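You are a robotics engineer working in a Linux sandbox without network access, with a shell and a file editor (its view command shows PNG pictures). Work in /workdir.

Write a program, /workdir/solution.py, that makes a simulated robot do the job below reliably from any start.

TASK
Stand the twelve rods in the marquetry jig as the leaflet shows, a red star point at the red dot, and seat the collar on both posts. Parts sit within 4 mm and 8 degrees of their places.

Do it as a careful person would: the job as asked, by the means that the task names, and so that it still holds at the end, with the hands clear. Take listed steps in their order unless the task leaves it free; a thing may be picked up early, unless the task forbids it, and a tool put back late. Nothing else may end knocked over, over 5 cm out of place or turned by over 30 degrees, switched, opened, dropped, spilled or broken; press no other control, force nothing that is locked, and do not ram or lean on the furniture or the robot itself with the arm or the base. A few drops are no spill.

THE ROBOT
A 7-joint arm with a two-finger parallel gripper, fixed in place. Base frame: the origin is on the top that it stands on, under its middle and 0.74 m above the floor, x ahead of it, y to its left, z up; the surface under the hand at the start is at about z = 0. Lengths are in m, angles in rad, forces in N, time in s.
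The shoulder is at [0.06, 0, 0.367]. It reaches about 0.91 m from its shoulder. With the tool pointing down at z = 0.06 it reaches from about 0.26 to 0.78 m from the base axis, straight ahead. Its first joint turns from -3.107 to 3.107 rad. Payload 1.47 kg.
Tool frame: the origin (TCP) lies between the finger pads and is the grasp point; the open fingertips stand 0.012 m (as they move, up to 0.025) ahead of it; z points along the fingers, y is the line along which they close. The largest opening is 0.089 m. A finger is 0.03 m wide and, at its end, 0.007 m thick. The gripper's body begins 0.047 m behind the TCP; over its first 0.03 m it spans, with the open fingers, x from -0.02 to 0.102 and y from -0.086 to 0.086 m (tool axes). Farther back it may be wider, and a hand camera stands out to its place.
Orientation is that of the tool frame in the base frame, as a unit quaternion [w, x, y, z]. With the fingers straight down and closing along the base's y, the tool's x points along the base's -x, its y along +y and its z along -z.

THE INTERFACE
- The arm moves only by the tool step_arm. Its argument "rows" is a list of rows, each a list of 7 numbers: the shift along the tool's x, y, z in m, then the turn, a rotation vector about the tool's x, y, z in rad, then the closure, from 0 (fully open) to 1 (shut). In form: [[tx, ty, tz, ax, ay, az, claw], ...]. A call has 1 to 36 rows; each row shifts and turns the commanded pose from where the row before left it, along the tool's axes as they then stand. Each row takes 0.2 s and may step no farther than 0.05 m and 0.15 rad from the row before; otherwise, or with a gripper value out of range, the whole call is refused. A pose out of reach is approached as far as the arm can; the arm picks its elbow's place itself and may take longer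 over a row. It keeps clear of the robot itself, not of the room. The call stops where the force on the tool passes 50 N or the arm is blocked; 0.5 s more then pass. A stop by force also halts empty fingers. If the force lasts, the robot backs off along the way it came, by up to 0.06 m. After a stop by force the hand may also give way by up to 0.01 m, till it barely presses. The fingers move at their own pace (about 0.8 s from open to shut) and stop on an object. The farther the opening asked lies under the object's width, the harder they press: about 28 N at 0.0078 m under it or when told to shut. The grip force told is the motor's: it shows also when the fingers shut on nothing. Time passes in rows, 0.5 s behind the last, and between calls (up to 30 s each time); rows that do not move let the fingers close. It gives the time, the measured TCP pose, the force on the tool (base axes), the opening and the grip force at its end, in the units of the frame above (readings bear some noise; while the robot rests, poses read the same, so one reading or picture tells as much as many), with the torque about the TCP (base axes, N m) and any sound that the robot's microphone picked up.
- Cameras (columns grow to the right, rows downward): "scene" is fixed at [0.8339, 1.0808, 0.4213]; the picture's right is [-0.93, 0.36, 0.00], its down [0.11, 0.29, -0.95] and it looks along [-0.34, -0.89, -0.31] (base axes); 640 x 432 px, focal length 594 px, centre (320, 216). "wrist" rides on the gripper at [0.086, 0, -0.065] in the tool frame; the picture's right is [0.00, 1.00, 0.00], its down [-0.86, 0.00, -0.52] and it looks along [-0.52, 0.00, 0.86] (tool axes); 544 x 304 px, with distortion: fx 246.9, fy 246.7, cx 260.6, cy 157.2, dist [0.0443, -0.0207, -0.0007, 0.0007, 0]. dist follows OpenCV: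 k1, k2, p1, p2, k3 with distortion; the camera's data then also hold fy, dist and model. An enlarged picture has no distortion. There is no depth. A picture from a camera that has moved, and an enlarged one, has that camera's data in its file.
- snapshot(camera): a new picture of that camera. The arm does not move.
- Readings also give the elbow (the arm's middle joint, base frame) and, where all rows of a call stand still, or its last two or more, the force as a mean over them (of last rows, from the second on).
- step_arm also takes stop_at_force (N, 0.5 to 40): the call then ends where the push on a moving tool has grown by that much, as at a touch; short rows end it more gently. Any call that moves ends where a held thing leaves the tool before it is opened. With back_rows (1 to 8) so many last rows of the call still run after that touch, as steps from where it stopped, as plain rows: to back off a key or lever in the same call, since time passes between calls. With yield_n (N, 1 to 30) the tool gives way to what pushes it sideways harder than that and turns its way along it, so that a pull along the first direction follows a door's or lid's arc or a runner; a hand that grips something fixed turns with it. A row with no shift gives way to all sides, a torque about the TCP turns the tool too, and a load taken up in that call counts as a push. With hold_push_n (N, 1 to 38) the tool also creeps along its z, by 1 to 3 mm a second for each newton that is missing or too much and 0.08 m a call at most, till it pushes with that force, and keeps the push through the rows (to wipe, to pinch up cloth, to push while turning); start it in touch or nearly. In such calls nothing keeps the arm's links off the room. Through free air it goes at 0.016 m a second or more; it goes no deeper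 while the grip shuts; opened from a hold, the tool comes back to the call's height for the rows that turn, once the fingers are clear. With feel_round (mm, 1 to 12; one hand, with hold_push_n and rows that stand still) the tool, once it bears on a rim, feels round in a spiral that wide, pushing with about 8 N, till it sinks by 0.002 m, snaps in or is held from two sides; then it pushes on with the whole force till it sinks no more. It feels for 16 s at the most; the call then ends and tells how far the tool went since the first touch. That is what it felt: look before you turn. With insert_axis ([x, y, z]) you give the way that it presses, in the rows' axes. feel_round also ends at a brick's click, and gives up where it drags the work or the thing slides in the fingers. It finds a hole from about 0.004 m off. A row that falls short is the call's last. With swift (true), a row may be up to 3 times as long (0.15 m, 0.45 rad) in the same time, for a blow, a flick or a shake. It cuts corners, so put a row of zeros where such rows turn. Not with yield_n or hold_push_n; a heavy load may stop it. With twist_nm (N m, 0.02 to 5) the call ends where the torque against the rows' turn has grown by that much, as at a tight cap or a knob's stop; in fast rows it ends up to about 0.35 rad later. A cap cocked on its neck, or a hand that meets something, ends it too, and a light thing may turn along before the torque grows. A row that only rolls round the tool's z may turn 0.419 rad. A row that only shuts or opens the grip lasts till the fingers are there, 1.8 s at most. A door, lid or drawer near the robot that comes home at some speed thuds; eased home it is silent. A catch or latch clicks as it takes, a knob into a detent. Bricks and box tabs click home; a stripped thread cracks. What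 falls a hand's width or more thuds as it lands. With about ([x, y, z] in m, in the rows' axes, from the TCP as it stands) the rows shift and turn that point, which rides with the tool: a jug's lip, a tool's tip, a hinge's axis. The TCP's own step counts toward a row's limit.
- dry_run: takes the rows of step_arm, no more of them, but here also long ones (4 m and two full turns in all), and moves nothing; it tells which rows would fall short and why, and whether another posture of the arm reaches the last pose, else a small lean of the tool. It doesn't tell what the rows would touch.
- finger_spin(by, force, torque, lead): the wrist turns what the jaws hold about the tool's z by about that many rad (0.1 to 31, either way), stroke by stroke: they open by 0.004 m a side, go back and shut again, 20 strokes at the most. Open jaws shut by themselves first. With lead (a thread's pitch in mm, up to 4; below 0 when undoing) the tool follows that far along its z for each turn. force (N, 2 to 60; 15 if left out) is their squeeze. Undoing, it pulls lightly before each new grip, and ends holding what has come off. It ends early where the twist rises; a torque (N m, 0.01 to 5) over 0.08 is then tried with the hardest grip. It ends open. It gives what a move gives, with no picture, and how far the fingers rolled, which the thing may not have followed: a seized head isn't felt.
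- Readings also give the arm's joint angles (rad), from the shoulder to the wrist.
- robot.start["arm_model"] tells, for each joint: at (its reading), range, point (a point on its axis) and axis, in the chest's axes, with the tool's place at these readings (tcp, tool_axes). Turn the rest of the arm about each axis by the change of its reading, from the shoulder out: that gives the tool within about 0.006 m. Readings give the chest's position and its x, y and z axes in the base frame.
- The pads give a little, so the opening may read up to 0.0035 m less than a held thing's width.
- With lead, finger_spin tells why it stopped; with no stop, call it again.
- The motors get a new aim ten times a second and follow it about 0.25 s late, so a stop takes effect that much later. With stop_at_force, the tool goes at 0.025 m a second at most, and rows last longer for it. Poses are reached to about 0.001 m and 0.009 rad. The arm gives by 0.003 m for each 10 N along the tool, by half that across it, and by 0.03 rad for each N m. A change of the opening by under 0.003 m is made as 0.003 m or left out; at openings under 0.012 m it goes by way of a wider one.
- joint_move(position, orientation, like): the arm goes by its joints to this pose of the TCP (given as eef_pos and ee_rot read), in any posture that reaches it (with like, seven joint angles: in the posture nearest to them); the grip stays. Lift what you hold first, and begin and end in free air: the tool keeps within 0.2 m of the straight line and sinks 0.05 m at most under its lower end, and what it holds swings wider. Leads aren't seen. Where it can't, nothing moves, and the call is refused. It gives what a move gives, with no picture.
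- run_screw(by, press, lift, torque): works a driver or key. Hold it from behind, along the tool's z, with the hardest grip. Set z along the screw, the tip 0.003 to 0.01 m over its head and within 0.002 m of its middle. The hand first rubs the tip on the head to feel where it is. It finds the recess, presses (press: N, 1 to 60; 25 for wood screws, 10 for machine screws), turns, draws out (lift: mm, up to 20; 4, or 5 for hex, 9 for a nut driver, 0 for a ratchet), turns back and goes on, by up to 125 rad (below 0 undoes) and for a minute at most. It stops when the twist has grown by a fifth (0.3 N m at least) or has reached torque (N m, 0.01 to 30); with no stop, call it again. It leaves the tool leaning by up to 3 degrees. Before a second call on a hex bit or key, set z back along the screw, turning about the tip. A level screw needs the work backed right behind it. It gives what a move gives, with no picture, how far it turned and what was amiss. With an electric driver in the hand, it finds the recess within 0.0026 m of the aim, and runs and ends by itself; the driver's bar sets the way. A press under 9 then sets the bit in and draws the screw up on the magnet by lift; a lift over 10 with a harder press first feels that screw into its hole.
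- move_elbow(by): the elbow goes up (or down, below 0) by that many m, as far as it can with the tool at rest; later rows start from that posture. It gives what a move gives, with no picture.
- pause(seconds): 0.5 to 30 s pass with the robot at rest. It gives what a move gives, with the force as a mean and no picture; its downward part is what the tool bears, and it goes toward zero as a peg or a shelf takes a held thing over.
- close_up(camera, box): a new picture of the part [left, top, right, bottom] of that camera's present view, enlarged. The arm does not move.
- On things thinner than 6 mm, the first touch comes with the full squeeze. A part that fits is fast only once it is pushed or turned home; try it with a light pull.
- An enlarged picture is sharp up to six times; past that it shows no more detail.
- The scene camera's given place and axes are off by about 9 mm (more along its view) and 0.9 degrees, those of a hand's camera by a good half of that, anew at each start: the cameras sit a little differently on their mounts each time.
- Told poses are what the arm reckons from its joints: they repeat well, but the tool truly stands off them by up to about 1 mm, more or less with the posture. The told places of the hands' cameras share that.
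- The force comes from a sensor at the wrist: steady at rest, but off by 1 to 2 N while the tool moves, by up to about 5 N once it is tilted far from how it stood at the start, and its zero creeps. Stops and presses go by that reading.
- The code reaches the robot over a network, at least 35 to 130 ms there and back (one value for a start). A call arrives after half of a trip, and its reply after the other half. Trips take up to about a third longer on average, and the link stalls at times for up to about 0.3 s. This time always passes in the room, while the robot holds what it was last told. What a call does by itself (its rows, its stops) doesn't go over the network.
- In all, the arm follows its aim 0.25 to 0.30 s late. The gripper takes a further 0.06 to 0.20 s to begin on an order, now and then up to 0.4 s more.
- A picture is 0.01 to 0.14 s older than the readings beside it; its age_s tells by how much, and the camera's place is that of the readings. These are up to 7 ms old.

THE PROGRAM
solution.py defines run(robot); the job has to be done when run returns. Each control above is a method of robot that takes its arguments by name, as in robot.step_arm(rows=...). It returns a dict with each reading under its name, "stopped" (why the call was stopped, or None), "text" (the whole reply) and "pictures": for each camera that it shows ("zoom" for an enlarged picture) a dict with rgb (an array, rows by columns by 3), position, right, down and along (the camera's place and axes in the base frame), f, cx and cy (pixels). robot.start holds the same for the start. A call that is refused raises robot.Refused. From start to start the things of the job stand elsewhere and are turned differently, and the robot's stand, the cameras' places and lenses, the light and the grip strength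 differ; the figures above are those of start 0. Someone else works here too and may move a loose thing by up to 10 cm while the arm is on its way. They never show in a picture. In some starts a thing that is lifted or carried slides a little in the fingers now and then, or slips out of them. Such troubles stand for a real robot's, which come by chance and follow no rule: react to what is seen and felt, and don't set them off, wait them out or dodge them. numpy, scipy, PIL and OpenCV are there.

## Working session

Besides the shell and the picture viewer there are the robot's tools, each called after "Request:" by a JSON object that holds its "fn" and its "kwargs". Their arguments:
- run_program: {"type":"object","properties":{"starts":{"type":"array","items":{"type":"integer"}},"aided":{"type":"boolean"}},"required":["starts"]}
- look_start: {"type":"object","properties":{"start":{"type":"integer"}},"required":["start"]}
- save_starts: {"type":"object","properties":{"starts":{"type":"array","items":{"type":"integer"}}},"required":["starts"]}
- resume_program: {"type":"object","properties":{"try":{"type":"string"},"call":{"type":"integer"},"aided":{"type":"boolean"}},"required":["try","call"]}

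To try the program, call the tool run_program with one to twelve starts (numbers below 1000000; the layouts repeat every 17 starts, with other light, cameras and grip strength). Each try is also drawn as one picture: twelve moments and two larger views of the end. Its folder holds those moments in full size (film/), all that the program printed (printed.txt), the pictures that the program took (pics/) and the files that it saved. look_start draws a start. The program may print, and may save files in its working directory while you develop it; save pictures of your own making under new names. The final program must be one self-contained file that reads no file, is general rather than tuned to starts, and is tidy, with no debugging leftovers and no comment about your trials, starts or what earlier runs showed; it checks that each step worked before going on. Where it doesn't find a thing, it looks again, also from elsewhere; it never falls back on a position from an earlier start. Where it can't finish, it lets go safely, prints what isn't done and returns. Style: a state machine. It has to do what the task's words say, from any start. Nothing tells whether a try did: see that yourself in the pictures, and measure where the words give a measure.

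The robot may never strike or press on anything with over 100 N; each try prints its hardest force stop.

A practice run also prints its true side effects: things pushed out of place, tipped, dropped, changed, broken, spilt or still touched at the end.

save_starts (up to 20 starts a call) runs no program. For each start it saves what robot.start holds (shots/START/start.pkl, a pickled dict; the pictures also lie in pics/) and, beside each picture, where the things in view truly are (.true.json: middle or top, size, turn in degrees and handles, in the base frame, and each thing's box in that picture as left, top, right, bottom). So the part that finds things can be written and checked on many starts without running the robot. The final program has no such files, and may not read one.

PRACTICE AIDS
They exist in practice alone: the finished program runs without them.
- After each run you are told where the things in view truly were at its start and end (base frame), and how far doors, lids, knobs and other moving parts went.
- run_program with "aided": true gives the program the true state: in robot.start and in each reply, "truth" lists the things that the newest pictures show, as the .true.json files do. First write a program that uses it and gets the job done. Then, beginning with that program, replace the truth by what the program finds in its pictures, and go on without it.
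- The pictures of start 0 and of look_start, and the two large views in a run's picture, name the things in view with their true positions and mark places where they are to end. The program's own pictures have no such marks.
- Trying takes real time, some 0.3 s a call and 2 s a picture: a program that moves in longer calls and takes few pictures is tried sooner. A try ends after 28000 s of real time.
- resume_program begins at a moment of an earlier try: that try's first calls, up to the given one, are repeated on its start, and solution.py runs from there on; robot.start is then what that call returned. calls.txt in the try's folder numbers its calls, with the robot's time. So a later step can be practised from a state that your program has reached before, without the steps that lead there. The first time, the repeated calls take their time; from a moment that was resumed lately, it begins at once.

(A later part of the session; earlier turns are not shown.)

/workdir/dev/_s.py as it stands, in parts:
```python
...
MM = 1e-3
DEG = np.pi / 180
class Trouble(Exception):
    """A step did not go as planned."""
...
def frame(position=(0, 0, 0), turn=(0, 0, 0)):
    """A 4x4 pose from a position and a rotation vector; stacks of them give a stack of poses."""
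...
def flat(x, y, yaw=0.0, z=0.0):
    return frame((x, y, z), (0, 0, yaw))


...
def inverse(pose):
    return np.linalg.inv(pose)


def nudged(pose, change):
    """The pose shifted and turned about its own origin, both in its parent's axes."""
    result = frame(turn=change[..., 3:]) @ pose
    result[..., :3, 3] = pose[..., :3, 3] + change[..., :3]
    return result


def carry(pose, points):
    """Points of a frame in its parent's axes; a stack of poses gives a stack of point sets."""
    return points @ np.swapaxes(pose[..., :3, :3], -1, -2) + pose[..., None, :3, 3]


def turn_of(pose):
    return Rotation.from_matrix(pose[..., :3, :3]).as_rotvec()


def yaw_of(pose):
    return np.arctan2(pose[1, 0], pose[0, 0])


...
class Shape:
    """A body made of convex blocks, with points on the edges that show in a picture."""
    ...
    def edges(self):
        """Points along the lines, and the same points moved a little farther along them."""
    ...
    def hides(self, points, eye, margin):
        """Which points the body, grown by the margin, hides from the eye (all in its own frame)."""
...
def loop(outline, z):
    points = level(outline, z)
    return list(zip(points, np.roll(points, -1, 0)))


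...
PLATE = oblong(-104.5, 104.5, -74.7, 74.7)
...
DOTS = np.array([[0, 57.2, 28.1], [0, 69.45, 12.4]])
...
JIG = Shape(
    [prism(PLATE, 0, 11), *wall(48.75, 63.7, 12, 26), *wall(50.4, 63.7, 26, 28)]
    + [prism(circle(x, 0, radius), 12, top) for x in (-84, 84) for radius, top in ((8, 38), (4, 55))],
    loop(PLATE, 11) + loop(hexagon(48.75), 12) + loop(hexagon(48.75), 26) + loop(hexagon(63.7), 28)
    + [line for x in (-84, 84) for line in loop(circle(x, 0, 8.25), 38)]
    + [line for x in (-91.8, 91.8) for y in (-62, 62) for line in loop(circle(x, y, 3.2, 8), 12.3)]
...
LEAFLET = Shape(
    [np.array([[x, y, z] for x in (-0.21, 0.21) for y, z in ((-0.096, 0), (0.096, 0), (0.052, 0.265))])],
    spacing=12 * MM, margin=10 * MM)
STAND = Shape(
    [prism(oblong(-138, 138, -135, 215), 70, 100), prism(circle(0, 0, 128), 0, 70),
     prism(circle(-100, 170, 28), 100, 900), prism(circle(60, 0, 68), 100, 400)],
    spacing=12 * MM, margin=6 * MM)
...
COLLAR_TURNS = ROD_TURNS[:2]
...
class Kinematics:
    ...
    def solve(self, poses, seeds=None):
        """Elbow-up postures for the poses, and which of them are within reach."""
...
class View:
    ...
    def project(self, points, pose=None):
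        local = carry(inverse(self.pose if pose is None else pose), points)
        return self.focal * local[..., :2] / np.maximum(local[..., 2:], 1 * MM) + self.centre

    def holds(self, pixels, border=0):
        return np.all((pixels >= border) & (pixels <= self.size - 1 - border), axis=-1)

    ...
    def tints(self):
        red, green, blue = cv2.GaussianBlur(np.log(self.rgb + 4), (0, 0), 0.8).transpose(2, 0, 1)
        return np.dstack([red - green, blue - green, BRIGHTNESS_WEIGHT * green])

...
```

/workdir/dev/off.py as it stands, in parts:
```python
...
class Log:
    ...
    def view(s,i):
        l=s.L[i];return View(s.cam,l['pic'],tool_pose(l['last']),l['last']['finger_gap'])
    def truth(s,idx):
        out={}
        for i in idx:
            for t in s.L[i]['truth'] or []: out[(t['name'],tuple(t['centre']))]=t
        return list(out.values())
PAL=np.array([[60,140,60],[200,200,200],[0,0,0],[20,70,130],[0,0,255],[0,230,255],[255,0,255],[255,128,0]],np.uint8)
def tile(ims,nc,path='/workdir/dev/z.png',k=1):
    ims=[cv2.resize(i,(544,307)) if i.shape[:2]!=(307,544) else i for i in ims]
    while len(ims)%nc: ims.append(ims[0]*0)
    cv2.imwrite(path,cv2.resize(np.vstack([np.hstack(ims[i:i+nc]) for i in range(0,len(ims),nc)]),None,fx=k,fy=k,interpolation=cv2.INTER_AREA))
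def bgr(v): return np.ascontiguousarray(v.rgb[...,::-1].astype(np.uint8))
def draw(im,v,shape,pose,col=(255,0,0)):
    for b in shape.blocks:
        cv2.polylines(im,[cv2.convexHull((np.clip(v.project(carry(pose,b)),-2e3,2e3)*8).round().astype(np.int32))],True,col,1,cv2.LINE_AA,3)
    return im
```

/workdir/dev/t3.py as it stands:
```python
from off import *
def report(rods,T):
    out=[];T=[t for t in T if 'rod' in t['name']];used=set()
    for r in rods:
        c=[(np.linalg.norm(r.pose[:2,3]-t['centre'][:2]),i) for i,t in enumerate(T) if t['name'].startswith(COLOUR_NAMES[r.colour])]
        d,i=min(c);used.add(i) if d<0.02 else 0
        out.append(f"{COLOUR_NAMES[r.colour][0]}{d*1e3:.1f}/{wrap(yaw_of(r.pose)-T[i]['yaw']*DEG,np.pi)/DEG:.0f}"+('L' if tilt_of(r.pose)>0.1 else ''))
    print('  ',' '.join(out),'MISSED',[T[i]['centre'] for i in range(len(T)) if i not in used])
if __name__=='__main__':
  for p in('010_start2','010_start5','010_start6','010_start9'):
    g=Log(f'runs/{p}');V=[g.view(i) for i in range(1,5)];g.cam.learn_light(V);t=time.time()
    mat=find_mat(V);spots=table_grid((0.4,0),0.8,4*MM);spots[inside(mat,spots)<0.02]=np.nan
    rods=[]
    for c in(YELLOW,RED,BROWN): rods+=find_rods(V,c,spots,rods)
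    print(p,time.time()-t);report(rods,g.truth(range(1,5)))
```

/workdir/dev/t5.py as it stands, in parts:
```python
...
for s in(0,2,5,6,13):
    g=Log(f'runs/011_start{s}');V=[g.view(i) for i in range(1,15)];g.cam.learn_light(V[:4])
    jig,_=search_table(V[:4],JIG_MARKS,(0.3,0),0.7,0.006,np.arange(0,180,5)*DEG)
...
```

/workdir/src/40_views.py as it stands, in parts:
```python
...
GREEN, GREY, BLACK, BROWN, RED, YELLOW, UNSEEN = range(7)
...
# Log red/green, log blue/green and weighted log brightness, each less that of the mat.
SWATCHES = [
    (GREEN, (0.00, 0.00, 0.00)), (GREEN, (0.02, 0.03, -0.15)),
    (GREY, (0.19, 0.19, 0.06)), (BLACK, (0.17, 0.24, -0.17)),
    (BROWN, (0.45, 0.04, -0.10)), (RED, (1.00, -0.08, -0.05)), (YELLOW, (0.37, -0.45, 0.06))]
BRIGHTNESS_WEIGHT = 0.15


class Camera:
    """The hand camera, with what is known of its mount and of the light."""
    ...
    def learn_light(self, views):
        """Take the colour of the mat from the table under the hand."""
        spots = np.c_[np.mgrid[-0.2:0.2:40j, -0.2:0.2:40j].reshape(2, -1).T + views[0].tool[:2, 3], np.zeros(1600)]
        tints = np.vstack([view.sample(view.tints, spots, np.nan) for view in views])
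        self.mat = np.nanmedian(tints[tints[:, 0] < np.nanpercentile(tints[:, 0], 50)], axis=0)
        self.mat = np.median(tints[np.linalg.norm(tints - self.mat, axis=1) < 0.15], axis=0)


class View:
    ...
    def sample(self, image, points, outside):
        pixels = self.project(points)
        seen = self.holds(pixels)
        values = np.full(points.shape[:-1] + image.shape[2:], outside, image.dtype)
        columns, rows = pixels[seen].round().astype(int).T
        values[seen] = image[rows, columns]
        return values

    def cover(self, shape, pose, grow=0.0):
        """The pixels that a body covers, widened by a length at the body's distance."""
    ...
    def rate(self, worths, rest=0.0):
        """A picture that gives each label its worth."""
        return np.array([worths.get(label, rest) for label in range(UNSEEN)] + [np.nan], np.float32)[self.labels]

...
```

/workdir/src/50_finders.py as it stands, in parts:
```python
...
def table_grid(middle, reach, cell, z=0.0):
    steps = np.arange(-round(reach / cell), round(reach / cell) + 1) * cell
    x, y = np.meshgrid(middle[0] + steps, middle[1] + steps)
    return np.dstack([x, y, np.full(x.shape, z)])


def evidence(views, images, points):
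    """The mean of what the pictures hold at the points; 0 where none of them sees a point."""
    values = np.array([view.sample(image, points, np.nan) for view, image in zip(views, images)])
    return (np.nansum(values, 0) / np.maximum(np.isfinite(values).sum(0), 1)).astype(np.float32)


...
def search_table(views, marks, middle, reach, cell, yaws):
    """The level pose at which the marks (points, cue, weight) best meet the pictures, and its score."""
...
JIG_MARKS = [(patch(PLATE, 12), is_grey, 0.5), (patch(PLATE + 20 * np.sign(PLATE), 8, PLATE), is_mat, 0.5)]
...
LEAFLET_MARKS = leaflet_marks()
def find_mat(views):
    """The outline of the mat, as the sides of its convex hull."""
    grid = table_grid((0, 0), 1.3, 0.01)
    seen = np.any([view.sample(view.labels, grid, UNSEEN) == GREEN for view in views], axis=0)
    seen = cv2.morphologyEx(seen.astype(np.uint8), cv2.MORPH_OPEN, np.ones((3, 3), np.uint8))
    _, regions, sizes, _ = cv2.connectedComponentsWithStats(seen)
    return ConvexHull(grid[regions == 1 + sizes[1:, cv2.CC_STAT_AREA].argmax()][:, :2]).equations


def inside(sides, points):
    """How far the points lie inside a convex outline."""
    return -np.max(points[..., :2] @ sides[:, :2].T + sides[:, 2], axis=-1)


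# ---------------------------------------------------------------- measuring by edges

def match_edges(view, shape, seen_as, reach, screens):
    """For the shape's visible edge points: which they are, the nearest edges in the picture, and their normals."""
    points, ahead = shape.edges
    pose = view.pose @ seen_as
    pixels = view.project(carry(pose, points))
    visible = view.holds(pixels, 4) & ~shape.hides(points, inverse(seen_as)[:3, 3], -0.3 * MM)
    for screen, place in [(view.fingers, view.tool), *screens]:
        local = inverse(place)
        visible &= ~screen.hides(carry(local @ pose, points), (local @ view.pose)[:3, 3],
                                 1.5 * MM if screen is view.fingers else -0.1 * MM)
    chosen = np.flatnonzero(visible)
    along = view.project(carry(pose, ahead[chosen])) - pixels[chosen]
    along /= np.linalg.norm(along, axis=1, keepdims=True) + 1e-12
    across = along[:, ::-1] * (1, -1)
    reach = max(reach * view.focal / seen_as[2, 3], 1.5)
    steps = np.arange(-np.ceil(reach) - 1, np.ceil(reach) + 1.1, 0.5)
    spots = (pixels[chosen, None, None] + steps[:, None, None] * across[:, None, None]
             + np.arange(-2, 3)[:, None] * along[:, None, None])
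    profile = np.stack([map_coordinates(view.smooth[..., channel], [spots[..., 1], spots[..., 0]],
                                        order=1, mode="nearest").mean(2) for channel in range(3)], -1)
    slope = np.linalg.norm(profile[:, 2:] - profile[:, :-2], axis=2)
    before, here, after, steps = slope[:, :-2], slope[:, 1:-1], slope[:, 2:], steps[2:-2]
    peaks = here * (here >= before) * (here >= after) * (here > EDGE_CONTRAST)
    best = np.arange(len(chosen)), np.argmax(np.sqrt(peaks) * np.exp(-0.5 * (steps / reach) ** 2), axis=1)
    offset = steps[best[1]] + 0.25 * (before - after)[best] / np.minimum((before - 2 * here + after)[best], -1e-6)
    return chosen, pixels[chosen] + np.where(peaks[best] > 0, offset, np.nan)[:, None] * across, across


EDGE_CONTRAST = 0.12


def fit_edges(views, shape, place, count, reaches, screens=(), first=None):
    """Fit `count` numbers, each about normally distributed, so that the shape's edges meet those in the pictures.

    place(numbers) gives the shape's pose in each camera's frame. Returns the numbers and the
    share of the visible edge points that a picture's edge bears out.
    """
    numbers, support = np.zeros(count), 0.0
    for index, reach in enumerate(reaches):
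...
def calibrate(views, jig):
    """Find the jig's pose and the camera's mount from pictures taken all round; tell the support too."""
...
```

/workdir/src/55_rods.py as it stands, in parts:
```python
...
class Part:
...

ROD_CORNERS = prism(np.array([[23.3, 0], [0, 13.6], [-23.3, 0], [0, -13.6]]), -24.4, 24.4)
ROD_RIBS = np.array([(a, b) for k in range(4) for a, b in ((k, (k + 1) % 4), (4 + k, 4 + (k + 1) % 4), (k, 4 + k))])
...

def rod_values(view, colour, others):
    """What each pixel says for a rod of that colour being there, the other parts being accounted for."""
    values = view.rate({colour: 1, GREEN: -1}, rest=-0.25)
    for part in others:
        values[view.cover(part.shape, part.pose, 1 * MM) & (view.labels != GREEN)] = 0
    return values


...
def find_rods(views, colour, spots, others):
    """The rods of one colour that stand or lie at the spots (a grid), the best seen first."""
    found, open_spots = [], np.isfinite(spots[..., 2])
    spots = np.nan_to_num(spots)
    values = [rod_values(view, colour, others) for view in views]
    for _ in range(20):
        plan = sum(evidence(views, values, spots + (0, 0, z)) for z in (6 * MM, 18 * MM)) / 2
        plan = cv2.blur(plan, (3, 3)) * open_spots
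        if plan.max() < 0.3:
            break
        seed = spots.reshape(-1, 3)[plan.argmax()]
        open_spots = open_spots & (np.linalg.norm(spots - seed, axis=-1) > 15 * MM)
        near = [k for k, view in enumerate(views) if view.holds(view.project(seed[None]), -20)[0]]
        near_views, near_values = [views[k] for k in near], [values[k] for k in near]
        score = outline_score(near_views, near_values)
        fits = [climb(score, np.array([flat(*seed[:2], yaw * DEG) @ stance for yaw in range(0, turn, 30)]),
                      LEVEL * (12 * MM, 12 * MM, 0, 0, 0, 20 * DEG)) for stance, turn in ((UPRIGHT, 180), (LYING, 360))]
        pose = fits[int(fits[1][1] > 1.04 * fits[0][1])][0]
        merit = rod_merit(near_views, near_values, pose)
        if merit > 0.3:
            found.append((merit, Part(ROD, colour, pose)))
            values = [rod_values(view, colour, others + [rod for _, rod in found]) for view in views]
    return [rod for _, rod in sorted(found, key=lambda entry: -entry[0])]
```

```bash
cd /workdir; python3 - <<'E'
s=open('src/40_views.py').read()
a=s.index('SWATCHES = [');b=s.index('BRIGHTNESS_WEIGHT =')
s=s[:a]+'''SWATCHES = [
    (GREEN, (0.00, 0.00, 0.00)), (GREEN, (-0.05, -0.02, -0.12)),
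    (GREY, (0.18, 0.16, 0.05)), (GREY, (0.16, 0.16, -0.05)),
    (BLACK, (0.10, 0.21, -0.16)), (BLACK, (0.03, 0.12, -0.28)),
    (BROWN, (0.40, 0.04, -0.04)), (BROWN, (0.34, -0.08, -0.19)), (BROWN, (0.42, -0.18, -0.22)),
    (RED, (0.85, 0.00, -0.03)), (RED, (0.85, -0.17, -0.19)),
    (YELLOW, (0.30, -0.40, 0.08)), (YELLOW, (0.30, -0.68, -0.05))]
'''+s[b:]
open('src/40_views.py','w').write(s)
s=open('src/50_finders.py').read()
s=s.replace('''    seen = np.any([view.sample(view.labels, grid, UNSEEN) == GREEN for view in views], axis=0)
''','''    misses = [view.sample(view.tints, grid, np.nan) - view.camera.mat for view in views]
    seen = np.any(np.linalg.norm(misses, axis=-1) < 0.08, axis=0)
''')
open('src/50_finders.py','w').write(s)
s=open('src/55_rods.py').read()
s=s.replace('''def rod_values(view, colour, others):
    """What each pixel says for a rod of that colour being there, the other parts being accounted for."""
    values = view.rate({colour: 1, GREEN: -1}, rest=-0.25)
    for part in others:
        values[view.cover(part.shape, part.pose, 1 * MM) & (view.labels != GREEN)] = 0
    return values
''','''def rod_values(view, colour, others):
    """What each pixel says for a rod of that colour being there, the other things being accounted for."""
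    values = view.rate({colour: 1, GREEN: -1}, rest=-0.25)
    for part in others:
        values[view.cover(part.shape, part.pose, 1 * MM + part.shape.margin / 2) & (view.labels != GREEN)] = np.nan
    return values
''')
s=s.replace("        if merit > 0.3:\n","        DBG.append((colour, merit, pose))\n        if merit > 0.3:\n").replace("ROD_CORNERS = ","DBG = []\nROD_CORNERS = ",1)
open('src/55_rods.py','w').write(s)
E
cat > dev/t4.py <<'E'
from off import *
from t3 import report
ims=[]
for s in(0,2,5,6,13):
    g=Log(f'runs/011_start{s}');V=[g.view(i) for i in range(1,15)];g.cam.learn_light(V[:4]);t=time.time()
    jig,_=search_table(V[:4],JIG_MARKS,(0.3,0),0.7,0.006,np.arange(0,180,5)*DEG)
    lf,_=search_table(V[:4],LEAFLET_MARKS,jig[:2,3],0.6,0.008,np.arange(0,360,3)*DEG)
    jig,mount,sup=calibrate(V[4:9],jig);g.cam.mount=mount
    for v in V: v.__dict__.pop('labels',None)
    lf,_=search_table(V[:4]+V[9:],LEAFLET_MARKS,lf[:2,3],0.03,0.003,yaw_of(lf)+np.arange(-4,5)*DEG)
    T=g.truth(range(1,15));print('leaf',lf[:2,3],yaw_of(lf)/DEG,[(t['centre'],t['yaw']) for t in T if t['name']=='leaflet'])
    mat=find_mat(V[:4]);spots=table_grid(jig[:2,3],0.55,4*MM);spots[inside(mat,spots)<0.02]=np.nan
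    for W in (V[:4],V[9:],V[:4]+V[9:]):
        rods=[];t=time.time();DBG.clear()
        for c in(YELLOW,RED,BROWN): rods+=find_rods(W,c,spots,rods+[Part(LEAFLET,GREY,lf),Part(STAND,BLACK,np.eye(4))])
        print(s,round(time.time()-t,1),end='');report(rods,T)
        P=np.array([t['centre'] for t in T if 'rod' in t['name']])
        print('      true',[round(float(m),2) for c,m,p in DBG if c==BROWN and np.linalg.norm(P-p[:3,3],axis=1).min()<0.02],'false',[(round(float(m),2),p[:2,3].round(2).tolist()) for c,m,p in DBG if np.linalg.norm(P-p[:3,3],axis=1).min()>0.02 and m>0])
E
python3 dev/t4.py
```

```text
leaf [ 0.778 -0.003] -140.0 [([0.78, -0.003, 0.133], -141.0)]
0 1.7   y1.6/-1 y0.8/-2 y2.1/7 r2.0/11 r3.1/3 r0.8/-3 b2.0/0 b5.7/26 b2.8/7 b2.8/5 b0.8/5 b2.3/13 MISSED []
      true [0.8, 0.68, 0.69, 0.71, 0.59, 0.76, 0.05] false [(0.19, [0.48, 0.18])]
0 1.8   y2.6/-3 y0.5/-2 y1.6/5 r2.9/-2 r1.1/3 r1.4/3 b0.5/-1 b1.8/-1 b3.6/-5 b1.3/-1 b1.3/0 b0.8/4 MISSED []
      true [0.82, 0.81, 0.8, 0.84, 0.75, 0.78] false [(0.12, [0.47, 0.17])]
0 3.2   y2.5/-3 y0.5/-2 y1.9/5 r1.7/1 r1.2/2 r1.3/4 b1.8/-1 b0.6/-0 b2.3/-1 b1.5/3 b1.1/4 b1.1/4 MISSED []
      true [0.8, 0.75, 0.75, 0.78, 0.73, 0.71] false [(0.09, [0.46, 0.16])]
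leaf [ 0.522 -0.538] -179.00000000000003 [([0.519, -0.542, 0.133], 180.0)]
2 1.6   y7.0/2 y1.0/2 y0.4/-3 r6.9/-2 r5.3/6 r1.2/-1 b1.4/0 b2.4/2 b5.4/-1 b1.3/-6 b1.1/7 b4.6/2 MISSED []
      true [0.78, 0.71, 0.79, 0.57, 0.68, 0.66, 0.17] false [(0.15, [0.44, -0.21])]
2 1.8   y1.5/0 y5.1/1 y2.1/-4 r1.3/0 r3.3/2 r4.0/1 b3.9/0 b0.7/3 b2.1/-1 b2.3/3 b1.8/-9 b1.0/-2 MISSED []
      true [0.75, 0.79, 0.74, 0.74, 0.64, 0.65] false [(0.12, [0.46, -0.21])]
2 3.2   y5.8/1 y1.5/-4 y1.4/0 r3.8/-1 r1.2/-1 r4.6/1 b1.6/1 b1.5/-1 b1.5/3 b4.3/0 b2.6/2 b0.2/-3 MISSED []
      true [0.73, 0.73, 0.75, 0.65, 0.64, 0.73] false [(0.15, [0.44, -0.21])]
leaf [0.568 0.423] -83.00000000000003 [([0.576, 0.425, 0.133], -84.0)]
5 2.5   y1.1/0 y3.3/-3 y2.0/10 r1.0/1 r0.9/0 r0.7/-5 b1.3/3 b3.3/-5 b3.1/3 b0.6/1 b0.8/-3 b1.5/-2 MISSED []
      true [0.78, 0.87, 0.74, 0.68, 0.78, 0.58] false [(0.13, [0.21, 0.35]), (0.1, [0.64, 0.9]), (0.02, [0.64, 0.89]), (0.28, [0.67, 0.9]), (0.3, [0.67, 0.91]), (0.15, [0.67, 0.88]), (0.19, [0.66, 0.91]), (0.07, [0.64, 0.9]), (0.18, [0.65, 0.91]), (0.25, [0.66, 0.91]), (0.28, [0.67, 0.91]), (0.19, [0.66, 0.91]), (0.25, [0.66, 0.91]), (0.16, [0.66, 0.91]), (0.25, [0.66, 0.91])]
5 2.0   y2.0/-4 y1.9/-2 y3.4/8 r1.0/-1 r1.1/-2 r0.5/-0 b4.8/3 b1.5/5 b0.6/3 b0.9/1 b0.7/-2 b1.9/6 MISSED []
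      true [0.91, 0.79, 0.77, 0.79, 0.84, 0.82] false [(0.16, [0.21, 0.35])]
5 5.3   y2.2/-3 y1.4/-2 y0.8/8 r1.1/-1 r0.4/1 r0.4/-0 b0.5/2 b3.3/3 b0.7/3 b0.5/1 b0.6/2 b1.3/-3 b336.8/78 b361.6/85 MISSED []
      true [0.83, 0.85, 0.76, 0.76, 0.76, 0.77] false [(0.09, [0.64, 0.9]), (0.03, [0.64, 0.89]), (0.29, [0.67, 0.9]), (0.31, [0.67, 0.91]), (0.34, [0.68, 0.84]), (0.22, [0.59, 0.85]), (0.26, [0.59, 0.85]), (0.25, [0.59, 0.85]), (0.24, [0.59, 0.85]), (0.26, [0.59, 0.85]), (0.25, [0.59, 0.85]), (0.24, [0.59, 0.85]), (0.24, [0.59, 0.85]), (0.25, [0.59, 0.85])]
leaf [0.387 0.126] -12.0 [([0.383, 0.126, 0.133], -13.0)]
6 2.5   y14.0/-6 y13.2/-16 r5.6/-1 r13.8/0 r6.0/7 b4.8/4 MISSED [[0.296, -0.324, 0.025], [0.286, -0.266, 0.025], [0.381, -0.05, 0.025], [0.642, -0.33, 0.025], [0.816, -0.345, 0.025], [0.752, -0.16, 0.025]]
      true [0.17, 0.16, 0.21, 0.23, 0.24, 0.2, 0.28, 0.28, 0.32, 0.27, 0.27, 0.19, 0.23, 0.27, 0.28, 0.24, 0.26, 0.21, 0.26, 0.23] false []
6 1.7   y5.8/6 y8.6/9 y6.0/-11 r3.3/-0 r5.1/-0 r3.4/-8 b5.3/-1 b14.6/-15 b9.6/4 b4.1/1 b4.7/7 b5.7/4 MISSED []
      true [0.53, 0.35, 0.36, 0.41, 0.43, 0.55] false [(0.15, [0.5, -0.24])]
6 4.4   y7.2/5 y2.7/6 y5.0/-2 r4.4/-7 r1.0/3 r1.0/2 b11.0/-7 b3.6/2 b2.9/4 b2.3/3 MISSED [[0.286, -0.266, 0.025], [0.642, -0.33, 0.025]]
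      true [0.43, 0.26, 0.39, 0.29, 0.3, 0.27, 0.28, 0.3, 0.28, 0.28] false [(0.17, [0.5, -0.24])]
leaf [ 0.41  -0.549] 177.0 [([0.409, -0.555, 0.133], 178.0)]
13 2.7   y1.6/-5 y2.7/2 y0.8/-7 r1.4/-1 r0.3/2 r1.4/0 b1.2/-4 b0.3/-3 b0.9/5 MISSED [[0.524, -0.194, 0.025], [0.003, -0.212, 0.025], [0.194, -0.395, 0.025]]
      true [0.75, 0.87, 0.81] false [(0.15, [0.35, -0.2]), (0.21, [0.85, -0.67]), (0.18, [0.85, -0.67]), (0.15, [0.85, -0.67]), (0.22, [0.88, -0.68]), (0.17, [0.86, -0.67]), (0.27, [0.88, -0.68]), (0.01, [0.85, -0.66]), (0.02, [0.87, -0.66]), (0.2, [0.88, -0.67]), (0.02, [0.87, -0.65]), (0.12, [0.86, -0.66]), (0.02, [0.87, -0.65]), (0.15, [0.84, -0.65]), (0.01, [0.88, -0.66]), (0.01, [0.87, -0.65])]
13 1.8   y2.0/2 y0.4/-6 y1.4/-5 r1.3/-3 r1.0/-1 r0.6/-1 b0.9/-3 b1.3/1 b0.5/-0 b324.2/69 b1.5/6 MISSED [[0.003, -0.212, 0.025], [0.194, -0.395, 0.025]]
      true [0.77, 0.85, 0.85, 0.88] false [(0.81, [0.92, -0.59]), (0.12, [0.35, -0.21])]
13 5.2   y2.1/3 y1.5/-5 y0.3/-5 r1.4/-0 r0.3/2 r0.5/0 b1.3/1 b0.3/-1 b0.9/6 MISSED [[0.524, -0.194, 0.025], [0.003, -0.212, 0.025], [0.194, -0.395, 0.025]]
      true [0.78, 0.85, 0.82] false [(0.21, [0.85, -0.67]), (0.18, [0.85, -0.67]), (0.15, [0.85, -0.67]), (0.22, [0.88, -0.68]), (0.17, [0.86, -0.67]), (0.27, [0.88, -0.68]), (0.01, [0.85, -0.66]), (0.02, [0.87, -0.66]), (0.2, [0.88, -0.67]), (0.12, [0.86, -0.66]), (0.02, [0.87, -0.65]), (0.15, [0.84, -0.65]), (0.01, [0.88, -0.66]), (0.03, [0.87, -0.63])]
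```

```bash
cd /workdir; cat > dev/t7.py <<'E'
from off import *
import _s
g=Log(f'runs/011_start6');V=[g.view(i) for i in range(1,15)];g.cam.learn_light(V[:4]);t=time.time()
jig,_=search_table(V[:4],JIG_MARKS,(0.3,0),0.7,0.006,np.arange(0,180,5)*DEG);print(jig[:2,3],yaw_of(jig))
ims=[]
for v in V[4:9]:
    j,sc=search_table([v], JIG_MARKS, jig[:2, 3], 0.03, 1.5 * MM, yaw_of(jig) + np.arange(-7, 8) * DEG);print(j[:2,3],yaw_of(j)/DEG,sc);ims.append(draw(bgr(v),v,JIG,j))
jig2,mount,sup=calibrate(V[4:9],jig);g.cam.mount=mount;print(jig2[:2,3],yaw_of(jig2),mount[:3,3]*1e3,turn_of(mount)*1e3,sup)
ims.append(PAL[V[4].labels])
ims+=[draw(bgr(v),v,JIG,jig2) for v in V[4:7]]
tile(ims,3)
E
python3 dev/t7.py
```

```text
[ 0.516 -0.18 ] 0.0
[ 0.498 -0.199] 0.0 0.5807619
[ 0.493 -0.189] 0.0 0.6456667
[ 0.493 -0.178] 0.0 0.8301984
[ 0.509 -0.178] 0.0 0.53454566
[ 0.509 -0.188] 0.0 0.72492266
[ 0.501 -0.185] -0.01680844877249797 [-0.247 -5.727  1.093] [ 7.94  16.784 21.688] 0.33703920421299005
```

View /workdir/dev/z.png

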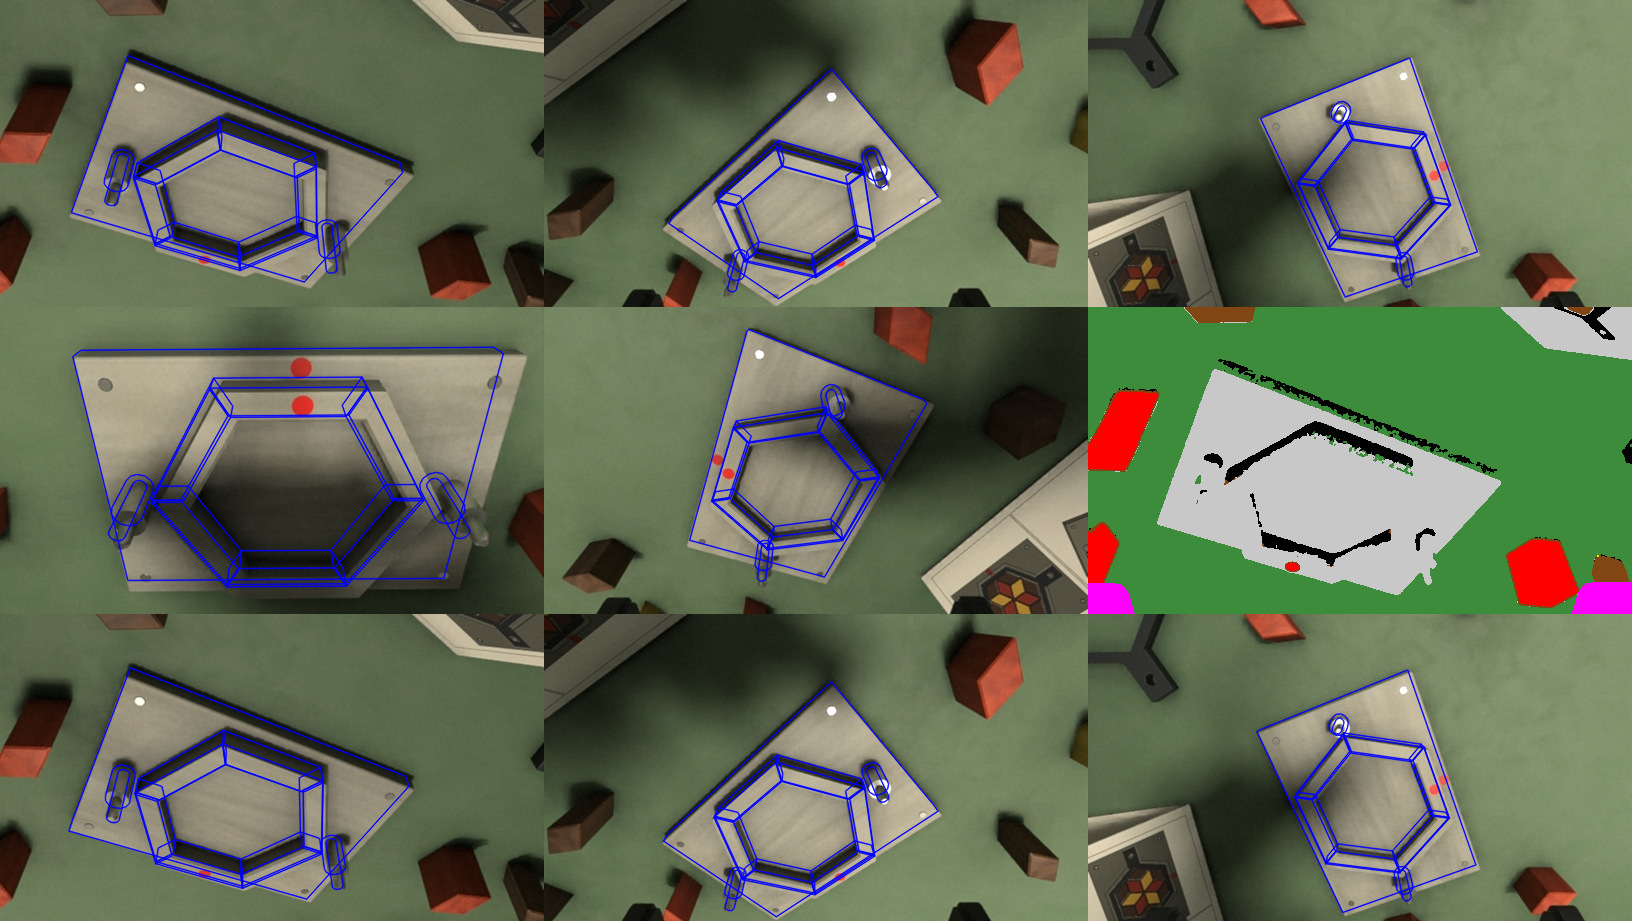

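```bash
cd /workdir; python3 - <<'E'
s=open('src/50_finders.py').read()
a=s.index('# ---------------------------------------------------------------- measuring by edges')
s=s[:a]+'''# ---------------------------------------------------------------- measuring by edges

EDGE_CONTRAST = 0.12


def match_edges(view, image, shape, seen_as, reach, screens):
    """For the shape's visible edge points: which they are, the nearest edges in the image, and their normals."""
    points, ahead = shape.edges
    pose = view.pose @ seen_as
    pixels = view.project(carry(pose, points))
    visible = view.holds(pixels, 4) & ~shape.hides(points, inverse(seen_as)[:3, 3], -0.3 * MM)
    for screen, place, margin in [(view.fingers, view.tool, 1.5 * MM)] + [(s.shape, s.pose, 0) for s in screens]:
        local = inverse(place)
        visible &= ~screen.hides(carry(local @ pose, points), (local @ view.pose)[:3, 3], margin)
    chosen = np.flatnonzero(visible)
    along = view.project(carry(pose, ahead[chosen])) - pixels[chosen]
    along /= np.linalg.norm(along, axis=1, keepdims=True) + 1e-12
    across = along[:, ::-1] * (1, -1)
    reach = max(reach * view.focal / seen_as[2, 3], 1.5)
    steps = np.arange(-np.ceil(reach) - 1, np.ceil(reach) + 1.1, 0.5)
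    spots = (pixels[chosen, None, None] + steps[:, None, None] * across[:, None, None]
             + np.arange(-2, 3)[:, None] * along[:, None, None])
    profile = np.stack([map_coordinates(layer, [spots[..., 1], spots[..., 0]], order=1, mode="nearest").mean(2)
                        for layer in np.atleast_3d(image).transpose(2, 0, 1)], -1)
    slope = np.linalg.norm(profile[:, 2:] - profile[:, :-2], axis=2)
    before, here, after, steps = slope[:, :-2], slope[:, 1:-1], slope[:, 2:], steps[2:-2]
    peaks = here * (here >= before) * (here >= after) * (here > EDGE_CONTRAST)
    best = np.arange(len(chosen)), np.argmax(np.sqrt(peaks) * np.exp(-0.5 * (steps / reach) ** 2), axis=1)
    offset = steps[best[1]] + 0.25 * (before - after)[best] / np.minimum((before - 2 * here + after)[best], -1e-6)
    return chosen, pixels[chosen] + np.where(peaks[best] > 0, offset, np.nan)[:, None] * across, across


def fit_edges(views, images, shape, place, numbers, reaches, screens=()):
    """Fit numbers, each about normally distributed, so that the shape's edges meet those in the images.

    place(numbers) gives the shape's pose in each camera's frame. Returns the numbers and the
    share of the visible edge points that an edge in the image bears out.
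    """
    def misses(values):
        parts = []
        for view, seen_as, (chosen, found, across) in zip(views, place(values), matches):
            local = carry(seen_as, shape.edges[0][chosen])
            pixels = view.focal * local[:, :2] / local[:, 2:] + view.centre
            parts.append(((pixels - found) * across).sum(1) * seen_as[2, 3] / view.focal)
        return np.concatenate(parts)

    units = np.eye(len(numbers))
    for reach in np.array(reaches) * MM:
        matches = [match_edges(view, image, shape, seen_as, reach, screens)
                   for view, image, seen_as in zip(views, images, place(numbers))]
        for _ in range(5):
            miss = misses(numbers)
            found = np.isfinite(miss)
            slope = np.array([misses(numbers + 1e-3 * unit) - miss for unit in units]).T[found] / 1e-3
            weighted = slope.T * 0.25 / (max(reach / 4, 0.2 * MM) ** 2 + miss[found] ** 2)
            numbers = numbers - np.linalg.solve(weighted @ slope + units, weighted @ miss[found] + numbers)
    miss = np.nan_to_num(misses(numbers), nan=1)
    return numbers, np.sum(np.abs(miss) < 0.5 * MM) / max(len(miss), 20)


def measure(views, shape, pose, spread, reaches, screens=(), axes=np.eye(4)):
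    """Refine a pose by its edges; spread tells how far it may shift and turn along the given axes."""
    def moved(numbers):
        return axes @ nudged(inverse(axes) @ pose, numbers * spread)

    cameras = inverse(np.array([view.pose for view in views]))
    numbers, support = fit_edges(views, [view.smooth for view in views], shape,
                                 lambda values: cameras @ moved(values), np.zeros(6), reaches, screens)
    return moved(numbers), support


def calibrate(views, jig):
    """Find the jig's pose and the camera's mount from pictures taken all round; tell the support too."""
    def unpack(numbers):
        wobble = numbers[9:].reshape(-1, 6) * np.repeat([0.3 * MM, 0.7e-3], 3)
        return (jig @ flat(*numbers[:3] * (0.02, 0.02, 0.1)), frame(0.01 * numbers[3:6], 0.015 * numbers[6:9]),
                frame(wobble[:, :3], wobble[:, 3:]))

    def place(numbers):
        pose, mount, wobble = unpack(numbers)
        return inverse(cameras @ mount @ wobble) @ pose

    def plate(view):
        grey = cv2.morphologyEx(np.float32(view.labels == GREY), cv2.MORPH_CLOSE, disc(15))
        return cv2.GaussianBlur(grey, (0, 0), 1.0)

    cameras = np.array([view.told for view in views])
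    numbers, _ = fit_edges(views, [plate(view) for view in views], Shape(JIG.blocks, loop(PLATE, 11)), place,
                           np.zeros(9 + 6 * len(views)), (35, 20, 10, 5))
    numbers, support = fit_edges(views, [view.smooth for view in views], JIG, place, numbers, (3, 2, 1.2, 0.8))
    return *unpack(numbers)[:2], support


def face_the_dot(views, jig):
    """The jig's pose, turned so that its y axis points at the red dots."""
    poses = jig @ COLLAR_TURNS
    redness = [evidence(views, [view.tints[..., 0] for view in views], carry(pose, DOTS * MM)).mean() for pose in poses]
    if np.ptp(redness) < 0.2:
        raise Trouble("the red dot is not to be seen")
    return poses[np.argmax(redness)]


'''
s=s.replace('''def evidence(views''','''def disc(radius):
    return cv2.getStructuringElement(cv2.MORPH_ELLIPSE, (2 * int(radius) + 1,) * 2)


def evidence(views''',1)
open('src/50_finders.py','w').write(s)
E
cat > dev/t7.py <<'E'
from off import *
for s in(0,2,5,6,13):
  g=Log(f'runs/011_start{s}');V=[g.view(i) for i in range(1,15)];g.cam.learn_light(V[:4]);t=time.time()
  jig,_=search_table(V[:4],JIG_MARKS,(0.3,0),0.7,0.006,np.arange(0,180,5)*DEG)
  for idx in ((4,5,6,7,8),(5,6,7,8),(4,5,6,8),(4,6,7)):
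    t=time.time();jig2,mount,sup=calibrate([V[i] for i in idx],jig);print(s,jig2[:2,3]*1e3,round(yaw_of(jig2)/DEG,2),mount[:3,3]*1e3,turn_of(mount)*1e3,round(sup,2),round(time.time()-t,1))
  g.cam.mount=mount;print(yaw_of(face_the_dot(V[4:9],jig2))/DEG)
E
python3 dev/t7.py
```

```text
0 [505.492 130.888] 44.92 [10.106  0.507 -2.08 ] [-5.015  1.818 -3.336] 0.85 1.0
0 [505.585 130.876] 44.96 [10.031  0.148 -2.091] [-6.084  1.84  -4.242] 0.83 0.4
0 [505.591 130.792] 44.92 [10.036  0.93  -2.048] [-3.803  2.105 -3.001] 0.85 0.4
0 [505.344 130.912] 44.85 [10.391  0.7   -2.088] [-4.736  0.98  -2.217] 0.85 0.3
44.85087311390295
2 [ 450.495 -264.949] 0.42 [-1.76   1.699  2.17 ] [ 7.295  4.649 -2.378] 0.84 0.9
2 [ 450.459 -265.027] 0.3 [-1.544  1.509  2.17 ] [ 6.881  4.172 -0.122] 0.82 0.4
2 [ 450.418 -265.003] 0.47 [-1.763  1.864  2.144] [ 7.54   4.39  -3.406] 0.83 0.4
2 [ 450.81  -264.898] 0.59 [-2.673  1.792  2.201] [ 7.399  7.071 -4.636] 0.84 0.3
0.5851078790601776
5 [264.565 349.524] 90.02 [ 3.407 -2.017  4.66 ] [ 7.063 -1.727 -6.822] 0.84 0.9
5 [264.662 349.57 ] 89.95 [ 3.417 -1.981  4.601] [ 7.155 -1.311 -5.567] 0.84 0.4
5 [264.534 349.497] 89.96 [ 3.702 -2.179  4.742] [ 6.573 -2.477 -6.007] 0.84 0.4
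5 [264.424 349.412] 90.23 [ 2.622 -1.706  4.56 ] [  7.928  -0.221 -10.132] 0.8 0.3
90.23324101670231
6 [ 500.163 -185.098] -0.14 [ 1.356 -7.395  8.137] [7.567 6.119 2.13 ] 0.81 0.9
6 [ 500.185 -185.112] -0.36 [ 1.727 -7.476  8.055] [7.291 5.019 5.344] 0.82 0.4
6 [ 500.16  -185.161] -0.16 [ 1.528 -7.022  8.021] [8.515 5.624 2.221] 0.8 0.4
6 [ 500.125 -185.038] -0.11 [ 1.403 -7.602  8.24 ] [6.831 5.711 2.039] 0.83 0.3
179.8928258391649
13 [ 350.251 -264.922] 0.12 [-4.01   1.101 -2.46 ] [-4.035  3.196 -5.706] 0.87 0.8
13 [ 350.192 -265.062] 0.23 [-4.395  1.134 -2.538] [-3.608  4.766 -7.098] 0.87 0.4
13 [ 350.217 -265.042] 0.09 [-3.65   1.091 -2.332] [-4.268  2.163 -5.589] 0.86 0.4
13 [ 350.632 -264.654] 0.27 [-5.021  1.328 -2.468] [-3.845  5.424 -7.777] 0.86 0.3
0.2705856440230474
```

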